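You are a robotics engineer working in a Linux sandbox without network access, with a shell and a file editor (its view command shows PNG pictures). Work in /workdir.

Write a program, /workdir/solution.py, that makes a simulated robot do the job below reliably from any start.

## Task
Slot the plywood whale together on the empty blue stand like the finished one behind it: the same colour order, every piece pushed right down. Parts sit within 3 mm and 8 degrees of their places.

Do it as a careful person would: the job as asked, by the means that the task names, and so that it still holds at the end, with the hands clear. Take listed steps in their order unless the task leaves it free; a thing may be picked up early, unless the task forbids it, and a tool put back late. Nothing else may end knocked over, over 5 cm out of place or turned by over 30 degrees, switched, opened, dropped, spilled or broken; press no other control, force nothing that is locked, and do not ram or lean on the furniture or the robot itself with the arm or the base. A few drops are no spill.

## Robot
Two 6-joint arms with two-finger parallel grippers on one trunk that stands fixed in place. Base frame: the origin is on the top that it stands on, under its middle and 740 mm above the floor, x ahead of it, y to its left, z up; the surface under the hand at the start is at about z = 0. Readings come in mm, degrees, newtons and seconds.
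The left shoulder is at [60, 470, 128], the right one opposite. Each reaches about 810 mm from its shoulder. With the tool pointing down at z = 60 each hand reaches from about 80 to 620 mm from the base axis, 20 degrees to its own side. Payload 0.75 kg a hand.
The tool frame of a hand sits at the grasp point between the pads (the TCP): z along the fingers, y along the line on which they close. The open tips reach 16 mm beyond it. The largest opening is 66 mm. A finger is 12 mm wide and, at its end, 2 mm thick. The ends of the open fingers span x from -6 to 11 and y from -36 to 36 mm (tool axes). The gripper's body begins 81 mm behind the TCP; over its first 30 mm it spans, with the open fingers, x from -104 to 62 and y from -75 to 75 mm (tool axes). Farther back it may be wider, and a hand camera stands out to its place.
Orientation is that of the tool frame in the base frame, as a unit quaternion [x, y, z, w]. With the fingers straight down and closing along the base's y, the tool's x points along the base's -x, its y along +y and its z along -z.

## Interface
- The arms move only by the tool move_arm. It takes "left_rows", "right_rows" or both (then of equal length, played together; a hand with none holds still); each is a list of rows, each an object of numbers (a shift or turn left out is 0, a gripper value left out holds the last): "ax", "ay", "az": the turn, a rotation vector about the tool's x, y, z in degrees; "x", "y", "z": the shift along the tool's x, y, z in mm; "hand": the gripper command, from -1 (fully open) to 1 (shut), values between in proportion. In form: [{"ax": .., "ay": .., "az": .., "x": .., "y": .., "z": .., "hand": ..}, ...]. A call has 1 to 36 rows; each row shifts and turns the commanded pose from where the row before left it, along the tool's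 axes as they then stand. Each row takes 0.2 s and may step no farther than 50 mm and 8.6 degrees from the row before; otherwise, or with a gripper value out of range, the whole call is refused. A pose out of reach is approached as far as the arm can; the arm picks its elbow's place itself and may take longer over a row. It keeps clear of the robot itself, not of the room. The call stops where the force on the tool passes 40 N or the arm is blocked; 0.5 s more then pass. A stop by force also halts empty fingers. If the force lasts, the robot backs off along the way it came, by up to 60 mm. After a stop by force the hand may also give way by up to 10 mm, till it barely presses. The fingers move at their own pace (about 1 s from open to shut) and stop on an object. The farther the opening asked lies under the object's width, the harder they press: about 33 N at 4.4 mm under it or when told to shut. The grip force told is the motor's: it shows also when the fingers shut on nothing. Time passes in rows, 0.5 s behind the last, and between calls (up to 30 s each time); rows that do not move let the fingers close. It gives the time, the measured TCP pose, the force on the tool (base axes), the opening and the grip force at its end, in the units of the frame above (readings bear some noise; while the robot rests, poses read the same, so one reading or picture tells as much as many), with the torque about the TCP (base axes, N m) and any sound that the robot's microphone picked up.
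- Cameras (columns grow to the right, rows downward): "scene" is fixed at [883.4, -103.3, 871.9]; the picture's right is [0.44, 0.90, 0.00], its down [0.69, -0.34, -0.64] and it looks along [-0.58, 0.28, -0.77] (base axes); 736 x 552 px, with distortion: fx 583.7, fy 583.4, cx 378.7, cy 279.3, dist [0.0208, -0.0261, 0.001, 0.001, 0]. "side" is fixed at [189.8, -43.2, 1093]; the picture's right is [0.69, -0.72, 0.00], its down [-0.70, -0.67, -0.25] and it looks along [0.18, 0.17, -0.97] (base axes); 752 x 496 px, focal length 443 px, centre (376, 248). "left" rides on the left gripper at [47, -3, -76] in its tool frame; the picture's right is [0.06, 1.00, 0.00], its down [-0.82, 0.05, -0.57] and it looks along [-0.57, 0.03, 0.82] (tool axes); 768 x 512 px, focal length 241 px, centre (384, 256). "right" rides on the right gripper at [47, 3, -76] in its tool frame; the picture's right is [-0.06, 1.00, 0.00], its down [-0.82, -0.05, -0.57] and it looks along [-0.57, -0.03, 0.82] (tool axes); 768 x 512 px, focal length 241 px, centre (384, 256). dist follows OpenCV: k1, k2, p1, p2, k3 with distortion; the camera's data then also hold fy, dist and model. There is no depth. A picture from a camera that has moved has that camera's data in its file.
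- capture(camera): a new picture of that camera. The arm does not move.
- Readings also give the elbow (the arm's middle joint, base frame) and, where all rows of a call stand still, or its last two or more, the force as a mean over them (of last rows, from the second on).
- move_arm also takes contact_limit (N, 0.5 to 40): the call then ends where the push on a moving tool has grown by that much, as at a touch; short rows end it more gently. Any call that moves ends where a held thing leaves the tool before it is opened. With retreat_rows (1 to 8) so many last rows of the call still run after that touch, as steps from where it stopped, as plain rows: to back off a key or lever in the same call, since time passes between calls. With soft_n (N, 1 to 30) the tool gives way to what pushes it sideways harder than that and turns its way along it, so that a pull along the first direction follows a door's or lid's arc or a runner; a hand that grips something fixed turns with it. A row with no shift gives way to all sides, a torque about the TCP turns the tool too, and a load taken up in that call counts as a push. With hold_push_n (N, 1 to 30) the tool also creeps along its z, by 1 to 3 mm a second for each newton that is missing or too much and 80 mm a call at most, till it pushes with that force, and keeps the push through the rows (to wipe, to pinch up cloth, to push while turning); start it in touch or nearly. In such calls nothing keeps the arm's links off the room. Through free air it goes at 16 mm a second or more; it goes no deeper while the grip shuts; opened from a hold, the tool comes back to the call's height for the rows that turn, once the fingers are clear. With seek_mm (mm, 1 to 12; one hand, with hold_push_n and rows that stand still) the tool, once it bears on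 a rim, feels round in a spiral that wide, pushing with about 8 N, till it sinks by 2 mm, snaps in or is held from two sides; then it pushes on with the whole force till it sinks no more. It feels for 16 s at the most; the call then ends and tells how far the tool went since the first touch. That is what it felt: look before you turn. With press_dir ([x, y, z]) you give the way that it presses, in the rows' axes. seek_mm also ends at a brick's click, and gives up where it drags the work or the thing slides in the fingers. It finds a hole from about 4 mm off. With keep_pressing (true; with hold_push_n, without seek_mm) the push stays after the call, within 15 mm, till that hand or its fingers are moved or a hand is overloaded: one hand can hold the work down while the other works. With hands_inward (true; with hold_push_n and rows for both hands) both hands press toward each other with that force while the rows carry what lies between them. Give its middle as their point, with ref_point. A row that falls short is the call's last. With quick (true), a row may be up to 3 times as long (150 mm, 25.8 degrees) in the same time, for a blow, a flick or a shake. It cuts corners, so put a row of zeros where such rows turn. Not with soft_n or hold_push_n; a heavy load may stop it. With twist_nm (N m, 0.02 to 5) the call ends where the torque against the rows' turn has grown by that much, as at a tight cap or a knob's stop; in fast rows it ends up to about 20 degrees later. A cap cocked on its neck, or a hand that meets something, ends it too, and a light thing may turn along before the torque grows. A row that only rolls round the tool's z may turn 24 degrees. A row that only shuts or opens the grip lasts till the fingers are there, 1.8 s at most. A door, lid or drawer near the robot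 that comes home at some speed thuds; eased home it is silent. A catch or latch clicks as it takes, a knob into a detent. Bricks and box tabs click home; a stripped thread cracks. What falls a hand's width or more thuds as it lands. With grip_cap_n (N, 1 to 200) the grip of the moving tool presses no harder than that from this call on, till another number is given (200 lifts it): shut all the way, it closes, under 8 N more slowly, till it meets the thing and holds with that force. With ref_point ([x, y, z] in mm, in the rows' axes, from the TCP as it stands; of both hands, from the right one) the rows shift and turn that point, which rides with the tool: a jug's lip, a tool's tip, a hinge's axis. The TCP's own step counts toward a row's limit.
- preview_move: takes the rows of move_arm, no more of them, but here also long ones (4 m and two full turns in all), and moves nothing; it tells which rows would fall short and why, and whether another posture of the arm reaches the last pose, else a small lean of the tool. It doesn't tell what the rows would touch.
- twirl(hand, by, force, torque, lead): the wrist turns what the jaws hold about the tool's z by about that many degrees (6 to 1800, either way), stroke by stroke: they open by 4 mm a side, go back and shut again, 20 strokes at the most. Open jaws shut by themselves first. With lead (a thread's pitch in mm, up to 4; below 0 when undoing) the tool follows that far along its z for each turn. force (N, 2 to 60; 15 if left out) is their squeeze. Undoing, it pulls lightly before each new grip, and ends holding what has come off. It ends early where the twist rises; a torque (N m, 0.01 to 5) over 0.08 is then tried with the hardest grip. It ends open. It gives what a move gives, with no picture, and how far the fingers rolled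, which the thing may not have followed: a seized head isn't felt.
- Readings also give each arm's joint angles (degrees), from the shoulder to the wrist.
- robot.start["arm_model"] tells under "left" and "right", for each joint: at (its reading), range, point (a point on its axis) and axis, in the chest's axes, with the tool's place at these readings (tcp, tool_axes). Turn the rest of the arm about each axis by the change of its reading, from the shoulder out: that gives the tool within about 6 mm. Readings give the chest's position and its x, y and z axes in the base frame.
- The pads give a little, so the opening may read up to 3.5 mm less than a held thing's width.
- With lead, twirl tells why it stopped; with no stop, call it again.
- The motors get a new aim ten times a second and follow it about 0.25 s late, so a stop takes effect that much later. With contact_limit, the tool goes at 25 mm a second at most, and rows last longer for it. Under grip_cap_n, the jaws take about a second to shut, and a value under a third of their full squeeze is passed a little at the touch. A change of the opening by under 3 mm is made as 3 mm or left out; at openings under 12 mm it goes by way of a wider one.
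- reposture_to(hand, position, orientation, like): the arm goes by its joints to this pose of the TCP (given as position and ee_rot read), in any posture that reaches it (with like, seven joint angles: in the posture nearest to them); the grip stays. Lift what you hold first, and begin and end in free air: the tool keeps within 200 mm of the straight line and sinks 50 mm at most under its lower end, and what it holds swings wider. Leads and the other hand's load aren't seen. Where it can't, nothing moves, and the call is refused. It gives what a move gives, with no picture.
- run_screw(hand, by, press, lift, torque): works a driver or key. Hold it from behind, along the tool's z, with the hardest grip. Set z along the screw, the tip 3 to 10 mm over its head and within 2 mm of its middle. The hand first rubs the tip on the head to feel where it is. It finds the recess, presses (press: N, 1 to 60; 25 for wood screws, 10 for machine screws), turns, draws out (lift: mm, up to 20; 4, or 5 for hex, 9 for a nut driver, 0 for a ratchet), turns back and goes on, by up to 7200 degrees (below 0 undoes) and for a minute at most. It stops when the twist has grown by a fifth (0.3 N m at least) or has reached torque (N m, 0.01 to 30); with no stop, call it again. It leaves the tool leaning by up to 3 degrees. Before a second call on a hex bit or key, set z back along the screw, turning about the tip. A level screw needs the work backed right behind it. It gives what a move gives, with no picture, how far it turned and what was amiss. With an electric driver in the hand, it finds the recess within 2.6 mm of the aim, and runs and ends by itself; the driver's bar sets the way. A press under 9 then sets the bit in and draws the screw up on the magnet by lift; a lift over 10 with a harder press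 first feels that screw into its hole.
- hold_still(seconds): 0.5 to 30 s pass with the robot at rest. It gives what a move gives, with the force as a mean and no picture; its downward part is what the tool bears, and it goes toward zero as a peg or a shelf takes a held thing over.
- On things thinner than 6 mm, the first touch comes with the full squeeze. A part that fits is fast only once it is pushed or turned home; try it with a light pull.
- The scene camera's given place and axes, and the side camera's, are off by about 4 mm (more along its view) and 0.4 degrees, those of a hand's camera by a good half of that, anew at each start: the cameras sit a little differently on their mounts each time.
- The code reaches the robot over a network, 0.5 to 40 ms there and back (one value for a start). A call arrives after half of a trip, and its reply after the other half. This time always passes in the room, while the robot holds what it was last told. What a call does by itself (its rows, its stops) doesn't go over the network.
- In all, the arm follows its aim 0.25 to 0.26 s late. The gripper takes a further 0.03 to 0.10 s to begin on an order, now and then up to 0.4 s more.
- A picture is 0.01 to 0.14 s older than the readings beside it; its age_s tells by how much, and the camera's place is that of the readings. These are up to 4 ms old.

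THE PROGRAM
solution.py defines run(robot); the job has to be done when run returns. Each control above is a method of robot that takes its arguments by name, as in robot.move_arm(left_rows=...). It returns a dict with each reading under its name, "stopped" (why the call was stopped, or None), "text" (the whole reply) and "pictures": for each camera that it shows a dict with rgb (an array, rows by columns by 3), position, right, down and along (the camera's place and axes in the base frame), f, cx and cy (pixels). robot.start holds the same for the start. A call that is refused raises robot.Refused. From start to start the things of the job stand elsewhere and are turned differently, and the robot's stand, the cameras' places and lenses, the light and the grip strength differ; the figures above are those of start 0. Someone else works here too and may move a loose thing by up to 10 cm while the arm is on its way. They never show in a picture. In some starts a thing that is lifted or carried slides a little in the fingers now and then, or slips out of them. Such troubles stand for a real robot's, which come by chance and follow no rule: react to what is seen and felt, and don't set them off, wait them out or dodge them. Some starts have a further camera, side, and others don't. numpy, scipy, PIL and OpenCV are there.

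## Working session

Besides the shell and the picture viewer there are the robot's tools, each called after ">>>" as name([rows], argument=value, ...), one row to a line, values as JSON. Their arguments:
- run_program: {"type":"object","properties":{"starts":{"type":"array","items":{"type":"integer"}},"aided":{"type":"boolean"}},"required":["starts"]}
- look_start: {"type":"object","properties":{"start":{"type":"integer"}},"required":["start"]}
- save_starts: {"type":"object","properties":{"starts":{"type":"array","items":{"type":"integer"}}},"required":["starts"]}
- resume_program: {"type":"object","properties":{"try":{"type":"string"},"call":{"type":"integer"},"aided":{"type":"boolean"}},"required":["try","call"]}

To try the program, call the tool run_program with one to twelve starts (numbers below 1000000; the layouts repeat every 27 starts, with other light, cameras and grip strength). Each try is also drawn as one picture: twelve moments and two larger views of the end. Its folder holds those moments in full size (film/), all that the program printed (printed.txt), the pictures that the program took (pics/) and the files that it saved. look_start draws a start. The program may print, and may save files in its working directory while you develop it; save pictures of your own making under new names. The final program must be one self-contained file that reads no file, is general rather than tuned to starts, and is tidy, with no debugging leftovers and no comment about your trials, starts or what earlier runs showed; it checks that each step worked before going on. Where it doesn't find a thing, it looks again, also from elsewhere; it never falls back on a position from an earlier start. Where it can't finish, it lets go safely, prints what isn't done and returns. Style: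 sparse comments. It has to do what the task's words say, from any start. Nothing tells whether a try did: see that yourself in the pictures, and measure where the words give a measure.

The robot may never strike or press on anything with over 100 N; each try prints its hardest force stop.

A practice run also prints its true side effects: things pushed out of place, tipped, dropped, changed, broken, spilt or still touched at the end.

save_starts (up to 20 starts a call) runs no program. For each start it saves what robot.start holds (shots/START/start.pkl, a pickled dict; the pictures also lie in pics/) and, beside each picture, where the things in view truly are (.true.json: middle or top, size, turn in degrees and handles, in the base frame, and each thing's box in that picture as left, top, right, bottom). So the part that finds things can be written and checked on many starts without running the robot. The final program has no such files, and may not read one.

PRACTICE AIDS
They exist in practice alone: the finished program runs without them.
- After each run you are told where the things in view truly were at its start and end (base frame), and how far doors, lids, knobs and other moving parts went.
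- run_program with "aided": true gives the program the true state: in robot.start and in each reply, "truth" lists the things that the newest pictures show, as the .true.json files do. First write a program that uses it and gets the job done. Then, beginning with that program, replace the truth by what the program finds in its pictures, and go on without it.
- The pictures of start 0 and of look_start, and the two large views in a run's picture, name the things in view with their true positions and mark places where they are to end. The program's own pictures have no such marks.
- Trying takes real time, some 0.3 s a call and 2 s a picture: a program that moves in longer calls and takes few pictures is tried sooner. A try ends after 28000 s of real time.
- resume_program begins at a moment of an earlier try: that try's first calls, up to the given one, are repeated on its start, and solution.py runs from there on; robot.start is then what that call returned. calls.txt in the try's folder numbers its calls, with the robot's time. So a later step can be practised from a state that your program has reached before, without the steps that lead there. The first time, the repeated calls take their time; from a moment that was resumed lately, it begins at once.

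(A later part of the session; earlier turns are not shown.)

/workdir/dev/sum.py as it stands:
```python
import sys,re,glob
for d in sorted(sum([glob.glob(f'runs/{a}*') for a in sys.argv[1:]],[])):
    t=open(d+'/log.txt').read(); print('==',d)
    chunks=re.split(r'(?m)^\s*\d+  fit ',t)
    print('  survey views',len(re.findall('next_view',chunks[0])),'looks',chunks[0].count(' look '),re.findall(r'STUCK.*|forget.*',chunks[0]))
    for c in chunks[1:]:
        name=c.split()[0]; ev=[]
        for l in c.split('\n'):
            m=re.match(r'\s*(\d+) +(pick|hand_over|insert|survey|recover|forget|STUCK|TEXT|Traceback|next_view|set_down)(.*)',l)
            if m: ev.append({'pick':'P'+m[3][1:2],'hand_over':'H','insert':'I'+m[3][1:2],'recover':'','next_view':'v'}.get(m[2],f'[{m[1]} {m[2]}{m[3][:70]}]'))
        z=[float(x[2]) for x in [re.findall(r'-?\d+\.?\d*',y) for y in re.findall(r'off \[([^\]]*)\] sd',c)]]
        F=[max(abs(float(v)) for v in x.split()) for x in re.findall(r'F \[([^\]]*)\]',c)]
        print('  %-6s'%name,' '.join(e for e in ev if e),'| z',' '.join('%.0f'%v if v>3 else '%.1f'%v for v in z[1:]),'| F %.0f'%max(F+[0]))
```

>>> run_program(starts=[31,39,6,8,9,10,14,24])

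```text
start 31: the program ran to its end; ended at 1086 s after 483 calls; force stops 0; side effects: none; picture: runs/013_start31/film.png
truly, at the start (base frame, mm): blue whale stand middle [197.0, -16.0, 12.0], turned 92.0 degrees; whale body middle [96.0, 20.0, 78.0], turned 91.0 degrees; red whale rib middle [116.0, -235.0, 61.0], turned 78.0 degrees; orange whale rib middle [192.0, 233.0, 60.0], turned 84.0 degrees; yellow whale rib middle [201.0, 317.0, 58.0], turned 84.0 degrees; green whale rib middle [98.0, -317.0, 54.0], turned 78.0 degrees; blue whale rib middle [188.0, 192.0, 48.0], turned 84.0 degrees; purple whale rib middle [124.0, -194.0, 43.0], turned 78.0 degrees; whale tail middle [107.0, -276.0, 43.0], turned 78.0 degrees; whale spout middle [197.0, 275.0, 43.0], turned 84.0 degrees; grooved block middle [195.0, 254.0, 11.0], turned 84.0 degrees; grooved rail middle [97.0, 4.0, 11.0], turned 91.0 degrees; grooved block middle [111.0, -256.0, 11.0], turned 78.0 degrees
truly, at the end (base frame, mm): blue whale stand middle [198.0, -16.0, 12.0], turned 92.0 degrees; whale body middle [198.0, -7.0, 78.0], turned 92.0 degrees; red whale rib middle [200.0, -82.0, 95.0], turned -89.0 degrees; orange whale rib middle [199.0, -54.0, 94.0], turned 88.0 degrees; yellow whale rib middle [199.0, -26.0, 92.0], turned 91.0 degrees; green whale rib middle [198.0, 2.0, 88.0], turned -87.0 degrees; blue whale rib middle [197.0, 30.0, 82.0], turned -88.0 degrees; purple whale rib middle [196.0, 58.0, 77.0], turned 92.0 degrees; whale tail middle [195.0, 114.0, 147.0], turned -88.0 degrees; whale spout middle [201.0, -112.0, 137.0], turned -88.0 degrees; grooved block middle [195.0, 258.0, 11.0], turned 84.0 degrees; grooved block middle [111.0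, -256.0, 11.0], turned 78.0 degrees
the red rib doesn't go down
no way for the right arm
the red rib isn't where it was
the red rib isn't where it was
the red rib has moved
The whale is finished.
real 1517 cpu 111 calls 483

start 39: the program ran to its end; ended at 869 s after 416 calls; force stops 0; side effects: none; picture: runs/013_start39/film.png
truly, at the start (base frame, mm): blue whale stand middle [335.0, 57.0, 12.0], turned 71.0 degrees; whale body middle [175.0, 94.0, 78.0], turned 71.0 degrees; red whale rib middle [157.0, -158.0, 61.0], turned 89.0 degrees; orange whale rib middle [230.0, 388.0, 60.0], turned 86.0 degrees; yellow whale rib middle [237.0, 472.0, 58.0], turned 86.0 degrees; green whale rib middle [155.0, -242.0, 54.0], turned 89.0 degrees; blue whale rib middle [227.0, 346.0, 48.0], turned 86.0 degrees; purple whale rib middle [158.0, -116.0, 43.0], turned 89.0 degrees; whale tail middle [156.0, -200.0, 43.0], turned 89.0 degrees; whale spout middle [234.0, 430.0, 43.0], turned 86.0 degrees; grooved rail middle [170.0, 80.0, 11.0], turned 71.0 degrees; grooved block middle [157.0, -179.0, 11.0], turned 89.0 degrees; grooved block middle [232.0, 409.0, 11.0], turned 86.0 degrees; finished whale model middle [-44.0, -224.0, 92.0], turned 114.0 degrees
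truly, at the end (base frame, mm): blue whale stand middle [335.0, 56.0, 12.0], turned 71.0 degrees; whale body middle [338.0, 65.0, 78.0], turned 71.0 degrees; red whale rib middle [313.0, -6.0, 95.0], turned 70.0 degrees; orange whale rib middle [322.0, 21.0, 94.0], turned 71.0 degrees; yellow whale rib middle [332.0, 47.0, 92.0], turned -110.0 degrees; green whale rib middle [341.0, 73.0, 88.0], turned -109.0 degrees; blue whale rib middle [350.0, 100.0, 82.0], turned 71.0 degrees; purple whale rib middle [360.0, 126.0, 77.0], turned 71.0 degrees; whale tail middle [379.0, 179.0, 147.0], turned 71.0 degrees; whale spout middle [303.0, -34.0, 137.0], turned 71.0 degrees; grooved block middle [232.0, 409.0, 11.0], turned 86.0 degrees; grooved block middle [156.0, -180.0, 11.0], turned 89.0 degrees
The whale is finished.
real 947 cpu 73 calls 416

start 6: the program ran to its end; ended at 791 s after 372 calls; force stops 0; side effects: none; picture: runs/013_start6/film.png
truly, at the start (base frame, mm): blue whale stand middle [219.0, 80.0, 12.0], turned -94.0 degrees; whale body middle [93.0, 173.0, 78.0], turned 92.0 degrees; red whale rib middle [106.0, -151.0, 61.0], turned 71.0 degrees; orange whale rib middle [228.0, 387.0, 60.0], turned 54.0 degrees; yellow whale rib middle [277.0, 456.0, 58.0], turned 54.0 degrees; green whale rib middle [78.0, -230.0, 54.0], turned 71.0 degrees; blue whale rib middle [203.0, 353.0, 48.0], turned 54.0 degrees; purple whale rib middle [120.0, -111.0, 43.0], turned 71.0 degrees; whale tail middle [92.0, -191.0, 43.0], turned 71.0 degrees; whale spout middle [252.0, 421.0, 43.0], turned 54.0 degrees; grooved block middle [240.0, 404.0, 11.0], turned 54.0 degrees; grooved rail middle [94.0, 157.0, 11.0], turned 92.0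 degrees
truly, at the end (base frame, mm): blue whale stand middle [219.0, 80.0, 12.0], turned -94.0 degrees; whale body middle [218.0, 71.0, 78.0], turned -94.0 degrees; red whale rib middle [223.0, 146.0, 95.0], turned 87.0 degrees; orange whale rib middle [221.0, 118.0, 94.0], turned 87.0 degrees; yellow whale rib middle [219.0, 91.0, 92.0], turned 88.0 degrees; green whale rib middle [218.0, 63.0, 88.0], turned -93.0 degrees; blue whale rib middle [216.0, 35.0, 82.0], turned 86.0 degrees; purple whale rib middle [215.0, 7.0, 77.0], turned 86.0 degrees; whale tail middle [211.0, -49.0, 147.0], turned -94.0 degrees; whale spout middle [225.0, 176.0, 137.0], turned 87.0 degrees; grooved block middle [240.0, 404.0, 11.0], turned 54.0 degrees; grooved block middle [99.0, -171.0, 11.0], turned 71.0 degrees; grooved rail middle [94.0, 157.0, 11.0], turned 92.0 degrees
The whale is finished.
real 873 cpu 89 calls 372

start 8: the program ran to its end; ended at 790 s after 389 calls; force stops 0; side effects: none; picture: runs/013_start8/film.png
truly, at the start (base frame, mm): blue whale stand middle [220.0, 101.0, 12.0], turned 85.0 degrees; whale body middle [97.0, 141.0, 78.0], turned 96.0 degrees; red whale rib middle [173.0, -239.0, 61.0], turned 68.0 degrees; orange whale rib middle [263.0, 329.0, 60.0], turned 90.0 degrees; yellow whale rib middle [264.0, 413.0, 58.0], turned 90.0 degrees; green whale rib middle [142.0, -317.0, 54.0], turned 68.0 degrees; blue whale rib middle [263.0, 287.0, 48.0], turned 90.0 degrees; purple whale rib middle [188.0, -200.0, 43.0], turned 68.0 degrees; whale tail middle [157.0, -278.0, 43.0], turned 68.0 degrees; whale spout middle [263.0, 371.0, 43.0], turned 90.0 degrees; grooved block middle [263.0, 350.0, 11.0], turned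 90.0 degrees; grooved rail middle [99.0, 126.0, 11.0], turned 96.0 degrees; grooved block middle [165.0, -259.0, 11.0], turned 68.0 degrees
truly, at the end (base frame, mm): blue whale stand middle [221.0, 99.0, 12.0], turned 85.0 degrees; whale body middle [222.0, 108.0, 78.0], turned 85.0 degrees; red whale rib middle [215.0, 33.0, 95.0], turned 85.0 degrees; orange whale rib middle [218.0, 60.0, 94.0], turned 85.0 degrees; yellow whale rib middle [220.0, 88.0, 92.0], turned 85.0 degrees; green whale rib middle [222.0, 116.0, 88.0], turned -94.0 degrees; blue whale rib middle [225.0, 144.0, 82.0], turned 86.0 degrees; purple whale rib middle [227.0, 172.0, 77.0], turned 85.0 degrees; whale tail middle [232.0, 228.0, 147.0], turned 85.0 degrees; whale spout middle [213.0, 3.0, 137.0], turned 85.0 degrees; grooved block middle [263.0, 350.0, 11.0], turned 90.0 degrees; grooved block middle [165.0, -260.0, 11.0], turned 69.0 degrees
The whale is finished.
real 885 cpu 62 calls 389

start 9: the program ran to its end; ended at 937 s after 416 calls; force stops 0; side effects: none; picture: runs/013_start9/film.png
truly, at the start (base frame, mm): blue whale stand middle [317.0, -128.0, 12.0], turned -90.0 degrees; whale body middle [123.0, -78.0, 78.0], turned 112.0 degrees; red whale rib middle [209.0, -378.0, 61.0], turned 114.0 degrees; orange whale rib middle [319.0, 85.0, 60.0], turned 55.0 degrees; yellow whale rib middle [367.0, 154.0, 58.0], turned 55.0 degrees; green whale rib middle [244.0, -454.0, 54.0], turned 114.0 degrees; blue whale rib middle [295.0, 51.0, 48.0], turned 55.0 degrees; purple whale rib middle [192.0, -339.0, 43.0], turned 114.0 degrees; whale tail middle [227.0, -416.0, 43.0], turned 114.0 degrees; whale spout middle [343.0, 120.0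, 43.0], turned 55.0 degrees; grooved block middle [331.0, 102.0, 11.0], turned 55.0 degrees; grooved rail middle [129.0, -92.0, 11.0], turned 112.0 degrees; grooved block middle [218.0, -397.0, 11.0], turned 114.0 degrees; finished whale model middle [-41.0, -218.0, 92.0], turned 107.0 degrees
truly, at the end (base frame, mm): blue whale stand middle [317.0, -128.0, 12.0], turned -90.0 degrees; whale body middle [317.0, -137.0, 78.0], turned -90.0 degrees; red whale rib middle [317.0, -61.0, 95.0], turned 90.0 degrees; orange whale rib middle [317.0, -90.0, 94.0], turned 89.0 degrees; yellow whale rib middle [317.0, -117.0, 92.0], turned -90.0 degrees; green whale rib middle [317.0, -145.0, 88.0], turned 90.0 degrees; blue whale rib middle [317.0, -173.0, 82.0], turned -90.0 degrees; purple whale rib middle [317.0, -201.0, 77.0], turned 90.0 degrees; whale tail middle [317.0, -257.0, 147.0], turned -90.0 degrees; whale spout middle [318.0, -31.0, 137.0], turned 90.0 degrees; grooved block middle [218.0, -397.0, 11.0], turned 114.0 degrees; grooved block middle [331.0, 103.0, 11.0], turned 55.0 degrees
the purple rib is out of reach
the purple rib is out of reach
the purple rib is out of reach
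the purple rib is out of reach
the purple rib is out of reach
the purple rib is out of reach
the purple rib is out of reach
the purple rib is out of reach
the purple rib is out of reach
the purple rib is out of reach
the purple rib is out of reach
the purple rib is out of reach
the purple rib is out of reach
the purple rib is out of reach
the yellow rib has moved
The whale is finished.
real 1099 cpu 82 calls 416

start 10: the program ran to its end; ended at 764 s after 367 calls; force stops 0; side effects: none; picture: runs/013_start10/film.png
truly, at the start (base frame, mm): blue whale stand middle [128.0, 20.0, 12.0], turned 83.0 degrees; whale body middle [298.0, -25.0, 78.0], turned -89.0 degrees; red whale rib middle [54.0, 240.0, 61.0], turned -87.0 degrees; orange whale rib middle [119.0, -233.0, 60.0], turned -57.0 degrees; yellow whale rib middle [165.0, -303.0, 58.0], turned -57.0 degrees; green whale rib middle [50.0, 324.0, 54.0], turned -87.0 degrees; blue whale rib middle [96.0, -198.0, 48.0], turned -57.0 degrees; purple whale rib middle [56.0, 198.0, 43.0], turned -87.0 degrees; whale tail middle [52.0, 282.0, 43.0], turned -87.0 degrees; whale spout middle [142.0, -268.0, 43.0], turned -57.0 degrees; finished whale model middle [365.0, 300.0, 92.0], turned -66.0 degrees; grooved rail middle [298.0, -9.0, 11.0], turned -89.0 degrees; grooved block middle [130.0, -250.0, 11.0], turned -57.0 degrees; grooved block middle [53.0, 261.0, 11.0], turned -87.0 degrees
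truly, at the end (base frame, mm): blue whale stand middle [128.0, 20.0, 12.0], turned 83.0 degrees; whale body middle [129.0, 29.0, 78.0], turned 83.0 degrees; red whale rib middle [120.0, -46.0, 95.0], turned -97.0 degrees; orange whale rib middle [123.0, -18.0, 94.0], turned -97.0 degrees; yellow whale rib middle [126.0, 10.0, 92.0], turned -97.0 degrees; green whale rib middle [130.0, 37.0, 88.0], turned 83.0 degrees; blue whale rib middle [133.0, 65.0, 82.0], turned 83.0 degrees; purple whale rib middle [137.0, 93.0, 77.0], turned -97.0 degrees; whale tail middle [143.0, 148.0, 147.0], turned -97.0 degrees; whale spout middle [116.0, -76.0, 137.0], turned -97.0 degrees; finished whale model middle [365.0, 300.0, 92.0], turned -66.0 degrees; grooved block middle [131.0, -251.0, 11.0], turned -57.0 degrees; grooved block middle [53.0, 262.0, 11.0], turned -87.0 degrees
The whale is finished.
real 776 cpu 64 calls 367

start 14: the program ran to its end; ended at 808 s after 388 calls; force stops 0; side effects: none; picture: runs/013_start14/film.png
truly, at the start (base frame, mm): blue whale stand middle [262.0, 76.0, 12.0], turned -85.0 degrees; whale body middle [104.0, 138.0, 78.0], turned 104.0 degrees; red whale rib middle [169.0, -234.0, 61.0], turned 95.0 degrees; orange whale rib middle [209.0, 350.0, 60.0], turned 79.0 degrees; yellow whale rib middle [225.0, 432.0, 58.0], turned 79.0 degrees; green whale rib middle [177.0, -318.0, 54.0], turned 95.0 degrees; blue whale rib middle [201.0, 309.0, 48.0], turned 79.0 degrees; purple whale rib middle [165.0, -192.0, 43.0], turned 95.0 degrees; whale tail middle [173.0, -276.0, 43.0], turned 95.0 degrees; whale spout middle [217.0, 391.0, 43.0], turned 79.0 degrees; grooved block middle [213.0, 370.0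, 11.0], turned 79.0 degrees; grooved block middle [171.0, -255.0, 11.0], turned 95.0 degrees; grooved rail middle [108.0, 123.0, 11.0], turned 104.0 degrees
truly, at the end (base frame, mm): blue whale stand middle [263.0, 76.0, 12.0], turned -85.0 degrees; whale body middle [263.0, 67.0, 78.0], turned -85.0 degrees; red whale rib middle [257.0, 142.0, 95.0], turned -85.0 degrees; orange whale rib middle [259.0, 114.0, 94.0], turned 96.0 degrees; yellow whale rib middle [262.0, 86.0, 92.0], turned -85.0 degrees; green whale rib middle [264.0, 59.0, 88.0], turned 95.0 degrees; blue whale rib middle [266.0, 31.0, 82.0], turned 96.0 degrees; purple whale rib middle [268.0, 3.0, 77.0], turned -86.0 degrees; whale tail middle [273.0, -53.0, 147.0], turned -85.0 degrees; whale spout middle [255.0, 172.0, 137.0], turned 95.0 degrees; grooved block middle [213.0, 370.0, 11.0], turned 79.0 degrees; grooved block middle [171.0, -255.0, 11.0], turned 96.0 degrees
The whale is finished.
real 899 cpu 72 calls 388

start 24: the program ran to its end; ended at 800 s after 386 calls; force stops 0; side effects: none; picture: runs/013_start24/film.png
truly, at the start (base frame, mm): blue whale stand middle [305.0, 63.0, 12.0], turned 96.0 degrees; whale body middle [147.0, 174.0, 78.0], turned 67.0 degrees; red whale rib middle [238.0, -183.0, 61.0], turned 64.0 degrees; orange whale rib middle [323.0, 296.0, 60.0], turned 83.0 degrees; yellow whale rib middle [333.0, 379.0, 58.0], turned 83.0 degrees; green whale rib middle [202.0, -259.0, 54.0], turned 64.0 degrees; blue whale rib middle [319.0, 254.0, 48.0], turned 83.0 degrees; purple whale rib middle [256.0, -145.0, 43.0], turned 64.0 degrees; whale tail middle [220.0, -221.0, 43.0], turned 64.0 degrees; whale spout middle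 [328.0, 338.0, 43.0], turned 83.0 degrees; grooved block middle [326.0, 317.0, 11.0], turned 83.0 degrees; grooved block middle [229.0, -202.0, 11.0], turned 64.0 degrees; grooved rail middle [141.0, 159.0, 11.0], turned 67.0 degrees; finished whale model middle [-12.0, -217.0, 92.0], turned 96.0 degrees
truly, at the end (base frame, mm): blue whale stand middle [306.0, 61.0, 12.0], turned 96.0 degrees; whale body middle [305.0, 71.0, 78.0], turned 96.0 degrees; red whale rib middle [313.0, -4.0, 95.0], turned -85.0 degrees; orange whale rib middle [310.0, 23.0, 94.0], turned 97.0 degrees; yellow whale rib middle [307.0, 51.0, 92.0], turned 97.0 degrees; green whale rib middle [304.0, 79.0, 88.0], turned -83.0 degrees; blue whale rib middle [301.0, 107.0, 82.0], turned 96.0 degrees; purple whale rib middle [298.0, 135.0, 77.0], turned 96.0 degrees; whale tail middle [292.0, 190.0, 147.0], turned 96.0 degrees; whale spout middle [316.0, -34.0, 137.0], turned 96.0 degrees; grooved block middle [326.0, 317.0, 11.0], turned 83.0 degrees; grooved block middle [229.0, -201.0, 11.0], turned 64.0 degrees; grooved rail middle [141.0, 159.0, 11.0], turned 67.0 degrees; finished whale model middle [-12.0, -217.0, 92.0], turned 96.0 degrees
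The whale is finished.
real 850 cpu 65 calls 386
```

```bash
cd /workdir; python3 dev/sum.py 013 | grep -E "==|STUCK|forget|survey views [1-9]|Pl Il P|Pr Ir P|I. P" | cut -c1-330; awk '/fit red/{f=1} /fit spout/{f=0} f' runs/013_start31/log.txt | cut -c1-190 | head -130
```

```text
== runs/013_start10
  survey views 0 looks 12 ['forget yellow rib']
== runs/013_start14
== runs/013_start24
  survey views 4 looks 16 []
== runs/013_start31
  red    Pr Ir [279 STUCK the red rib doesn't go down] H [282 STUCK no way for the right arm] H [287 STUCK the red rib isn't where it was] H [292 STUCK the red rib isn't where it was] H [296 STUCK the red rib has moved] H H Ir | z 105 93 59 47 47 47 19 122 108 94 57 45 -1.2 -1.1 | F 29
  tail   Pr H Il Pl Il | z 42 30 25 12 1.6 1.4 1.4 1.6 1.6 1.5 1.2 1.1 1.2 0.1 | F 16
== runs/013_start39
  survey views 4 looks 16 []
== runs/013_start6
  survey views 1 looks 13 []
== runs/013_start8
== runs/013_start9
  purple [58 STUCK the purple rib is out of reach] [58 STUCK the purple rib is out of reach] [58 STUCK the purple rib is out of reach] [58 STUCK the purple rib is out of reach] [58 STUCK the purple rib is out of reach] [58 STUCK the purple rib is out of reach] [58 STUCK the purple rib is out of reach] [58 STUCK the purple rib is
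  yellow Pl H [158 STUCK the yellow rib has moved] H Ir | z 100 87 55 42 0.2 0.1 | F 5
242  fit red rib
242   plan red rib
242    0.4s right 40@17,86 w6 None 
242   pick right red rib
244     > r 41 free miss [-0.3  0.8 -0.9] [ 0.26  0.1  -0.01 -0.1  -0.24 -0.03] gap 66.0 F [3. 2. 1.] q [  42  -10  115   32   98 -130]
246      sweep model blue (125, 125) 0.37 [ 4. -1.  0.  0.  0.  3.] 1.0s
246     look ri sc 3.0s chi 8 sta 0.91/710 rai 0.78/190 blo 0.93/604 blo 0.97/159 mod 0.68/497
246          red rib sup 0.99/174 
246    grip 22.0
247     gap 21.8 0.1
248     > r 8 free miss [ 0.6 -1.8 -0.5] [-0.29 -0.21  0.26 -0.18 -0.09  0.11] gap 21.8 F [ 1. -0. -0.] q [  42   -5  124   31   86 -138]
249      sweep block wood (125, 125) 0.52 [ 1. -4. -0.  0. -0.  4.] 0.1s
249      sweep model blue (125, 125) 0.21 [12.  8.  0.  0.  0.  3.] 0.4s
249     look ri 1.9s chi 4 sta 0.91/197 rai 0.85/182 blo 0.69/493 blo 0.00/0 mod 0.67/206
249          red rib sup 0.95/133 
249    take right red rib
250      > r 5 free miss [-0.8 -0.2 -0.4] [ 0.   -0.11  0.25  0.15 -0.18  0.05] gap 21.8 F [-1. -1. -2.] q [  44   -4  128   33   83 -138]
251      > r 5 free miss [-0.2  0.1  0. ] [-0.09  0.13  0.01  0.18  0.13  0.05] gap 21.8 F [ 2.  1. -2.] q [  46   -4  130   34   80 -138]
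251     grip 0.0
252      gap 5.0 33.2
253     > r 6 push miss [-0.6 -1.4 -0.1] [-0.13 -0.12  0.22 -0.04  0.15 -0.39] gap 5.0 F [-3. -3. -1.] q [  46   -6  128   33   84 -136]
254     > r 4 free miss [ 0.4 -0.7  0.1] [-0.19  0.03  0.01 -0.02  0.18 -0.21] gap 5.0 F [ 1.  1. -2.] q [  46   -9  124   33   90 -132]
254   plan red rib
254    0.3s right 40@17,86 w6 None 
254   insert right red rib
254    park left
256      > l 35 free miss [-0.3  1.4  0.1] [-0.36 -0.04 -0.01  0.04  0.11 -0.24] gap 13.9 F [ 2. -0.  2.] q [  5 -35 115   0  80   0]
258     > r 54 free miss [ 0.1  0.8 -0.8] [-0.01  0.07  0.07 -0.02 -0.24 -0.01] gap 5.0 F [-1.  6.  2.] q [ 92   5  88 -41  88  89]
258    watch left red rib
258     grip 66.0
259      gap 66.0 0.1
260      > l 24 free miss [-0.6 -0.7  0.1] [ 0.11  0.11 -0.22 -0.08  0.11  0.29] gap 66.0 F [ 2. -1. -2.] q [43 29 93 77 80 23]
262      sweep stand blue (125, 125) 0.20 [ 8. -0.  0. -0. -0.  3.] 0.5s
262     look le ri 1.5s chi 7 sta 0.70/1039 red 0.90/325
262          red rib off [ -0.38   0.07 120.29   0.26   0.73   0.34] sd [0.3 0.4 0.3 0.2 0.4 0.6] sup 0.90/325 in right hand [ 0.8 -0.   0.   0.1 -0.6 -0.3] lean -0.3
263     > r 4 free miss [ 0.4 -1.8 -0.4] [ 0.01 -0.14  0.34 -0.17  0.17  0.02] gap 5.0 F [-0. -4. -3.] q [ 91   5  90 -40  86  91]
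265      sweep stand blue (125, 125) 0.19 [ 8. -0.  0. -0. -0.  3.] 0.5s
265     look le ri 1.5s chi 4 sta 0.70/1081 red 0.93/338
265          red rib off [ -0.14   2.98 105.06   0.43  -0.27  -1.05] sd [0.3 0.2 0.3 0.1 0.4 0.3] sup 0.93/338 in right hand [ 0.7  0.   0.4  0.8 -0.1  0.3] lean -0.3
266     > r 2 free miss [ 0.3 -0.4  0.7] [-0.02 -0.13  0.06 -0.08 -0.01  0.24] gap 5.0 F [ 0. -1. -2.] q [ 91   4  91 -41  84  91]
267     > r 5 push miss [-0.2  0.8 -0.1] [-0.02  0.16 -0.25  0.14  0.07  0.06] gap 5.0 F [-1.  2. -2.] q [ 91   5  93 -41  83  92]
268      sweep stand blue (125, 125) 0.27 [ 8. -4.  0. -0. -0.  3.] 0.3s
268     look le 0.9s chi 7 sta 0.70/587 red 0.88/191
268          red rib off [ 0.96 -0.88 92.91 -0.12 -0.59  0.04] sd [0.7 0.9 0.5 0.6 0.6 0.6] sup 0.88/191 in right hand [-0.2  0.   0.6  0.7  0.5  0.3] lean -0.1
269     > r 9 push miss [-0.5  1.2  1.7] [-0.    0.17 -0.64  0.26  0.38 -0.2 ] gap 5.0 F [-0.  2. -1.] q [ 92   6  97 -42  79  97]
271     look le ri 0.4s chi 10 sta 0.75/1258 red 0.82/289
271          red rib off [ 2.43 -1.52 59.07 -0.29 -1.57 -0.32] sd [0.5 0.3 0.3 0.2 0.5 0.5] sup 0.82/289 in right hand [-0.2 -0.1  0.4  0.8  1.9  0.4] lean -0.1
272     > r 6 push miss [-2.1  2.1  1.9] [ 0.31 -0.08 -0.27 -0.03 -0.1   0.01] gap 5.0 F [-0. -2.  0.] q [ 93   7 100 -44  77  99]
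273     look le 0.2s chi 8 sta 0.76/572 red 0.87/111
273          red rib off [ 2.01 -3.06 46.71 -0.52 -0.66 -0.16] sd [0.7 1.  0.3 0.6 0.6 0.7] sup 0.87/111 in right hand [-0.6 -0.1  0.5  0.9  2.3  0.7] lean -0.4
274     > r 18 push miss [ 6.1  4.  31.3] [-0.06 -2.82 -1.39 -2.23  1.15 -0.4 ] gap 5.0 F [ -2. -10.  28.] q [ 93   7 105 -49  72 106]
275      sweep red rib red (18, 18) 0.55 [-3.  0. 20. -0.  5.  0.] 0.0s
275     look le 0.7s chi 18 sta 0.83/536 red 0.68/106
275          red rib off [-2.07 -7.66 46.91 -3.5   2.87  0.16] sd [1.1 1.  0.3 0.6 0.9 0.6] sup 0.68/106 in right hand [-12.3   0.1 -15.    1.    3.8   0.9] lean 1.6
276     > r 19 push miss [ 1.1  7.2 31.6] [ 0.65 -2.72 -1.64 -2.    1.53  0.14] gap 5.0 F [-5. -5. 29.] q [ 92   9 106 -49  69 108]
277      sweep red rib red (18, 18) 0.49 [-9.  0. 20. -0.  6.  0.] 0.0s
277     look le 0.7s chi 18 sta 0.81/536 red 0.74/104
277          red rib off [-1.08 -9.7  46.54 -3.64  1.93  0.44] sd [1.2 0.9 0.3 0.6 1.  0.6] sup 0.74/104 in right hand [-28.6   0.  -30.3   0.9   4.6   1. ] lean 2.2
278     > r 21 push miss [ 0.3  9.7 29.8] [ 0.67 -2.68 -1.46 -1.94  1.16  0.56] gap 5.0 F [-4. -0. 28.] q [ 92  12 108 -51  65 112]
279      sweep red rib red (18, 18) 0.34 [-12.   0.  22.  -0.  12.   0.] 0.0s
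279     look le 0.7s chi 2 sta 0.75/548 red 0.10/86
279          red rib off [ -0.82 -12.26  18.52  -3.78   1.9    0.61] sd [3.  1.  1.8 0.9 2.7 0.9] sup 0.10/86 in right hand [-28.3   0.  -30.6   0.9   4.7   1. ] lean 2.0
279    STUCK the red rib doesn't go down
279   recover
279    grip 0.0
280     gap 5.0 32.8
281     > r 7 push miss [ 0.  -0.6  1.1] [-0.03 -0.01 -0.27  0.29  0.47 -0.37] gap 5.0 F [ 0.  1. -1.] q [ 92   9 105 -49  69 107]
281   plan red rib
281    0.3s left 70@-5,100 w6 [135.  90. 288.  -4.   4. -91.] noseat
281   hand_over red rib left
281    park left
282      > l 24 free miss [ 1.4  1.7 -0.7] [-0.7   0.16  0.06  0.36 -0.28 -0.47] gap 66.0 F [ 2.  0. -1.] q [  4 -35 115   0  80   0]
282    park left
282    STUCK no way for the right arm
282   recover
282    grip 0.0
283     gap 5.0 33.2
284     > r 13 push miss [ 0.7 -0.9  1.1] [-0.1   0.1  -0.37  0.14  0.61 -0.22] gap 5.0 F [ 0. -2. -2.] q [ 92   5  97 -46  78  97]
284   plan red rib
284    0.3s left 70@-5,100 w6 [133. -10. 324.   7.   6. -84.] noseat
284   hand_over red rib left
285     > r 31 free miss [1.2 0.2 1.1] [-0.17  0.14 -0.37 -0.01  0.28  0.21] gap 5.0 F [-0.  1. -1.] q [ 72 -12  91  25  53 -35]
285    watch left red rib
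286      > l 31 free miss [-1.4  0.1  0.1] [ 0.12 -0.33  0.38 -0.31 -0.11 -0.31] gap 66.0 F [ 6. -5.  4.] q [ 50  34  42  79 113 127]
287      sweep red rib red (18, 18) 0.75 [ 2.  0. 17.  0. -2. -0.] 0.0s
287     look le 0.2s chi 0 red 0.13/236
287          red rib sup 0.13/236 [-29.5   0.1 -29.6   0.9   6.8   0.9]
287    STUCK the red rib isn't where it was
287   recover
287    grip 0.0
288     gap 5.0 33.3
288   plan red rib
288    0.3s left 70@-5,100 w6 [231.  44. 311.   6.  -0. -80.] noseat
288   hand_over red rib left
288    park left
289      > l 31 free miss [ 0.7 -0.1  0.3] [ 0.08  0.03 -0.04 -0.08 -0.16 -0.04] gap 66.0 F [2. 1. 2.] q [  5 -35 115   0  80   0]
290     > r 11 free miss [-0.3 -0.7  0.5] [ 0.05 -0.03 -0.2  -0.31  0.34  0.24] gap 5.0 F [-2. -6. -5.] q [ 61   7  70  30  62 -49]
290    watch left red rib
291      > l 33 free miss [ 1.2  0.7 -0. ] [-0.2  -0.13  0.26  0.03 -0.16 -0.11] gap 66.0 F [-3.  2. -0.] q [ 37  28  68  88 113 115]
292      sweep red rib red (18, 18) 0.72 [-33.  -0.  29.  -0.  26.   0.] 0.0s
292     look le 0.1s chi 0 red 0.17/236
292          red rib sup 0.17/236 [-29.9   0.1 -29.2   0.8   7.6   0.8]
292    STUCK the red rib isn't where it was
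292   recover
292    grip 0.0
293     gap 5.0 32.6
293   plan red rib
293    0.3s left 70@-5,100 w6 [207.  94. 286.  12.  -1. -83.] noseat
293   hand_over red rib left
294     > r 8 free miss [0.7 1.  0.9] [-0.02  0.17 -0.3  -0.   -0.08 -0.36] gap 5.0 F [2. 5. 3.] q [ 69   8  75  25  46 -45]
294    watch left red rib
295      > l 10 free miss [-0.6 -1.4 -0.1] [ 0.22  0.14 -0.27 -0.05 -0.06 -0.1 ] gap 66.0 F [ 2. -1. -1.] q [ 33  20  84  85 113 126]
296      sweep red rib red (18, 18) 0.60 [-2.  0. 19. -0.  2.  0.] 0.0s
296     look le 0.1s chi 26 red 0.60/191
296          red rib sup 0.60/191 [-46.4  -0.4 -47.7   0.5   4.9   1.3]
296    STUCK the red rib has moved
296   recover
296    grip 0.0
297     gap 5.0 32.6
297   plan red rib
297    0.3s left 70@-5,100 w6 [176.  86. 342.   7.   8. -88.] noseat
297   hand_over red rib left
298     > r 7 free miss [ 0.3  1.1 -0.6] [ 0.05  0.06  0.15 -0.01 -0.47  0.14] gap 5.0 F [2. 5. 2.] q [ 72   7  70  22  52 -30]
298    watch left red rib
301      > l 101 free miss [-0.7 -0.1 -1.2] [ 0.12 -0.01  0.26  0.03 -0.09 -0.05] gap 66.0 F [-1. -2. -1.] q [ 113    7   96  -90  108 -111]
302     look le 0.1s chi 4 red 0.89/206
302          red rib sup 0.89/206 [-48.6  -0.4 -49.7   0.6   5.8   1.3]
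302    grip 22.0
303     gap 22.4 0.1
305     > l 46 free miss [1.3 0.7 0.7] [-0.51  0.12 -0.25  0.54  0.41 -0.27] gap 22.4 F [ 0.  0. -2.] q [ 58 -20  83  29  65 -32]
```

```bash
cd /workdir; awk '/fit yellow/{f=1} /fit orange/{f=0} f' runs/013_start9/log.txt | cut -c1-170 | head -36; head -24 runs/013_start10/log.txt | cut -c1-170; awk '/fit tail/{f=1} /inspect/{f=0} f' runs/013_start31/log.txt | grep -E "off|push" | cut -c1-170
```

```text
141  fit yellow rib
141   plan yellow rib
141    0.3s left 70@-4,93 w6 None 
141   pick left yellow rib
143     > l 43 free miss [ 0.4 -0.5 -0.5] [ 0.14  0.19 -0.26  1.2   0.02 -0.96] gap 66.0 F [-0. -1.  0.] q [  57  -14  140 -125   27  130]
145      sweep rail wood (125, 125) 0.65 [ 9.  1. -0.  0.  0.  0.] 0.1s
145     look le sc 1.3s chi 4 sta 0.94/640 rai 0.68/73 blo 0.93/300 blo 0.86/239 mod 0.75/475
145          yellow rib sup 0.91/80 
145    grip 22.0
146     gap 21.6 0.1
147     > l 10 free miss [-0.3  0.2  0.9] [ 0.01 -0.23  0.04  0.09 -0.14 -0.08] gap 21.6 F [ 2. -2.  0.] q [  56   -2  146 -148   40  156]
148     look le 0.2s chi 4 sta 0.89/262 rai 0.00/0 blo 0.86/468 blo 1.00/29 mod 0.00/0
148          yellow rib sup 0.97/134 
148    take left yellow rib
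149      > l 5 free miss [-1.   1.7 -2.9] [ 0.02  0.23  0.43 -0.14  0.43  0.57] gap 21.6 F [-0.  1. -4.] q [  55    2  143 -150   41  158]
150      > l 6 free miss [-0.  -0.9  0.8] [ 0.14  0.08 -0.07  0.08  0.31  0.05] gap 21.6 F [-1.  0. -0.] q [  54    5  140 -152   41  159]
150     grip 0.0
151      gap 5.3 31.6
152     > l 6 push miss [ 0.1  0.3 -0.3] [-0.    0.14  0.13 -0.29  0.48  0.56] gap 5.1 F [ 1. -0. -0.] q [  54    1  139 -149   37  155]
153     > l 4 free miss [0.  0.5 0.6] [-0.18 -0.15  0.13 -0.74 -0.05  0.56] gap 5.1 F [ 0. -0. -2.] q [  54   -5  137 -141   30  146]
153   plan yellow rib
153    0.2s right 30@16,80 w6 [153.  52. 249.  14.   9. -79.] 
153   hand_over yellow rib right
154     > l 27 free miss [-0.3 -0.5 -1.1] [ 0.04  0.11  0.03  0.06 -0.03 -0.02] gap 4.8 F [ 0. -1. -1.] q [ 80 -13  99  -5  42  -5]
154    watch right yellow rib
154     grip 66.0
155      gap 66.0 0.1
157      > r 34 free miss [-0.5  1.5  0.9] [ 0.15  0.12 -0.43  0.01 -0.12  0.03] gap 66.0 F [ 4.  5. -0.] q [ 51  32  70  83  98 127]
158      sweep yellow rib yellow (18, 18) 0.98 [ 14.   0. -11.   0.  -8.  -0.] 0.0s
158     look ri 0.1s chi 1 yel 0.99/232
158          yellow rib sup 0.99/232 [11.2 -0.1  4.1  0.1 -8.9 -0.4]
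158    STUCK the yellow rib has moved
158   recover
158    grip 0.0
159     gap 4.8 32.0
159   plan yellow rib
  0  park left
  1    > l 18 free miss [-0.4 -0.3 -1.3] [ 0.3   0.15  0.07 -0.26  0.18  0.29] gap 66.0 F [ 1.  1. -0.] q [  5 -35 115   0  80   0]
  1  park right
  2    > r 23 free miss [ 0.3  0.1 -0.9] [ 0.15  0.22 -0.02 -0.16  0.09 -0.2 ] gap 66.0 F [ 1. -1.  0.] q [  5 -35 115   0  80   0]
  2  survey body red rib orange rib yellow rib green rib blue rib purple rib spout tail
  3    look sc 0.0s chi 0 
  3     sweep stand blue (470, 600) 0.80 [136.  42.] 0.1s
  3     sweep rail wood (470, 600) 0.70 [304.   7.] 0.3s
  3     sweep block wood (470, 600) 0.82 [ 59. 273.] 0.0s
  3     sweep block wood (470, 600) 0.34 [ 136. -238.] 0.0s
  3     sweep model blue (470, 600) 0.49 [367. 315.] 0.7s
  3     sweep ghost orange (470, 600) 0.78 [ 136. -226.] 0.1s
  3     sweep ghost yellow (470, 600) 0.73 [ 188. -303.] 0.1s
  3     sweep ghost white (470, 600) 0.68 [ -97. -630.] 0.0s
  3    3.1s missing [] colours True slots False
  4     sweep yellow rib yellow (125, 125) 0.44 [-33.   3. -36.   8.  44.  -3.] 0.0s
  4    forget yellow rib
  4    look si 1.9s chi 9 sta 0.90/125 rai 0.96/255 blo 0.81/220 blo 0.79/214 mod 0.84/457
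  4     sweep ghost yellow (470, 600) 0.37 [ 218. -307.] 0.0s
  4    0.1s missing [] colours True slots True
  4  calibrate left
  5    > l 23 free miss [ 0.6  0.3 -1.9] [ 0.04  0.06  0.18 -0.27 -0.31  0.29] gap 66.0 F [ 2. -2. -0.] q [53 10 97 33 76 32]
  6    look le 0.5s chi 6 sta 0.96/287 rai 0.84/388 blo 0.93/60 blo 0.87/316 mod 0.00/0
  8    > l 47 free miss [ 1.   0.5 -0.7] [-0.01 -0.1   0.19  0.02  0.08 -0.07] gap 66.0 F [-0. -0. -2.] q [155 -43 138 -25  95 -65]
411     > r 6 push miss [ 0.   0.7 -0.5] [-0.05  0.13 -0.06 -0.07 -0.13 -0.12] gap 5.0 F [-3.  2. -2.] q [123   4 133 -38  92 148]
432          tail off [ 1.23 -0.27 59.3  -0.31 -1.38 -0.21] sd [0.3 0.2 0.3 0.2 0.3 0.2] sup 0.82/310 in left hand [-0.9  0.1 -0.5 -0.4  1.4  0.2] lean -0.1
435          tail off [-0.21 -0.93 42.44 -0.26  0.07 -0.45] sd [0.3 0.2 0.2 0.2 0.3 0.2] sup 0.77/320 in left hand [-1.   0.1 -0.9 -0.4  1.6  0.4] lean -0.1
437     > l 5 push miss [ 0.2 -1.1  0.9] [-0.05  0.14 -0.38  0.09  0.12  0.12] gap 5.3 F [ 1.  0. -2.] q [ 88   2 103 -45  81  98]
438          tail off [-0.32  1.84 29.65 -0.38  0.54  0.48] sd [0.4 0.6 0.4 0.5 0.4 0.6] sup 0.79/163 in left hand [-0.5  0.1 -0.9 -0.6  0.8  0.7] lean -0.3
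439     > l 3 push miss [0.2 0.1 0.5] [-0.08 -0.03 -0.11  0.11  0.08  0.09] gap 5.3 F [-0.  4. -3.] q [ 88   1 104 -44  80  98]
441          tail off [ 0.08 -0.45 24.71  0.19 -0.11  0.14] sd [0.3 0.2 0.3 0.2 0.4 0.2] sup 0.78/289 in left hand [-0.3 -0.  -1.3 -0.6  0.9  0.5] lean -0.3
442     > l 6 push miss [-0.2 -0.6  0.4] [-0.04  0.1  -0.29  0.24  0.15 -0.14] gap 5.3 F [ 1.  0. -1.] q [ 88   2 106 -45  78 100]
443          tail off [ 0.16  0.03 12.18 -0.37 -0.53 -0.25] sd [0.5 0.5 0.5 0.5 0.5 0.6] sup 0.87/126 in left hand [-0.9 -0.  -1.2 -0.6  1.3  1. ] lean -0.2
444     > l 7 push miss [2.3 0.4 5.2] [-0.12 -0.41 -0.24 -0.54  0.38 -0.37] gap 5.3 F [-1.  1.  5.] q [ 88   3 108 -46  76 103]
445          tail off [-0.55 -0.39  1.56 -0.39  1.31 -0.14] sd [0.5 0.6 0.5 0.6 0.5 0.7] sup 0.88/115 in left hand [-0.8  0.  -1.2 -0.6  1.4  1.5] lean 0.7
446     > l 5 push miss [3.1 0.1 9.2] [-0.09 -0.55 -0.74 -0.75  0.98 -0.55] gap 5.3 F [-2. -0. 10.] q [ 88   3 108 -46  75 102]
447          tail off [-0.03 -0.33  1.41 -0.3  -0.16 -0.49] sd [0.5 0.6 0.6 0.6 0.5 0.7] sup 0.86/111 in left hand [-0.5  0.1 -1.3 -0.8  3.6  2. ] lean 1.7
448     > l 6 push miss [ 2.3 -0.1 12.7] [ 0.13 -1.16 -0.54 -1.05  0.79 -1.26] gap 5.3 F [-4.  3. 16.] q [ 88   2 109 -48  75 104]
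449          tail off [ 0.09 -0.13  1.45 -0.19 -1.96 -1.45] sd [0.5 0.6 0.7 0.6 0.5 0.7] sup 0.89/109 in left hand [-0.7  0.1 -1.3 -0.8  7.   2.5] lean 1.9
450     > l 1 push miss [-0.1 -0.   0.2] [ 0.02 -0.01 -0.02  0.01  0.04 -0.02] gap 5.3 F [-1.  1.  1.] q [ 88   2 109 -48  75 104]
454          tail off [-0.07 -0.19  1.62 -0.2   0.22 -0.39] sd [0.2 0.2 0.3 0.2 0.3 0.3] sup 0.82/293 in body  lean 0.1
458          tail off [-0.12 -0.2   1.61 -0.22  0.09 -0.53] sd [0.2 0.2 0.3 0.2 0.3 0.2] sup 0.88/152 in body  lean -0.1
461          tail off [-0.13 -0.21  1.52 -0.19  0.05 -0.58] sd [0.2 0.2 0.3 0.2 0.3 0.2] sup 0.79/128 in body  lean -0.2
467          tail off [-0.28 -0.82  1.22 -1.   -0.18 -1.15] sd [0.4 0.2 0.4 0.2 0.4 0.2] sup 0.81/241 in left hand [-0.2  0.   0.4 -0.4  0.2  0.8] lean -0.2
468     > l 3 push miss [2.4 0.4 5. ] [-0.21 -0.45 -0.3  -0.32  0.25 -0.78] gap 5.3 F [0. 4. 5.] q [ 83   2 104 -34  76  92]
469          tail off [-0.44 -0.33  1.06 -0.16  1.84 -0.59] sd [0.5 0.6 0.6 0.5 0.5 0.6] sup 0.91/111 in left hand [ 0.   0.1  0.4 -0.5  0.1  1.1] lean 1.2
470     > l 1 push miss [-0.  -0.1  0. ] [ 0.   -0.    0.   -0.   -0.03 -0.11] gap 5.3 F [ 0. -0.  1.] q [ 83   2 104 -34  76  92]
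474          tail off [-0.04 -0.11  1.18  0.05  0.02 -0.69] sd [0.2 0.3 0.4 0.3 0.3 0.3] sup 0.88/279 in body  lean -0.1
```

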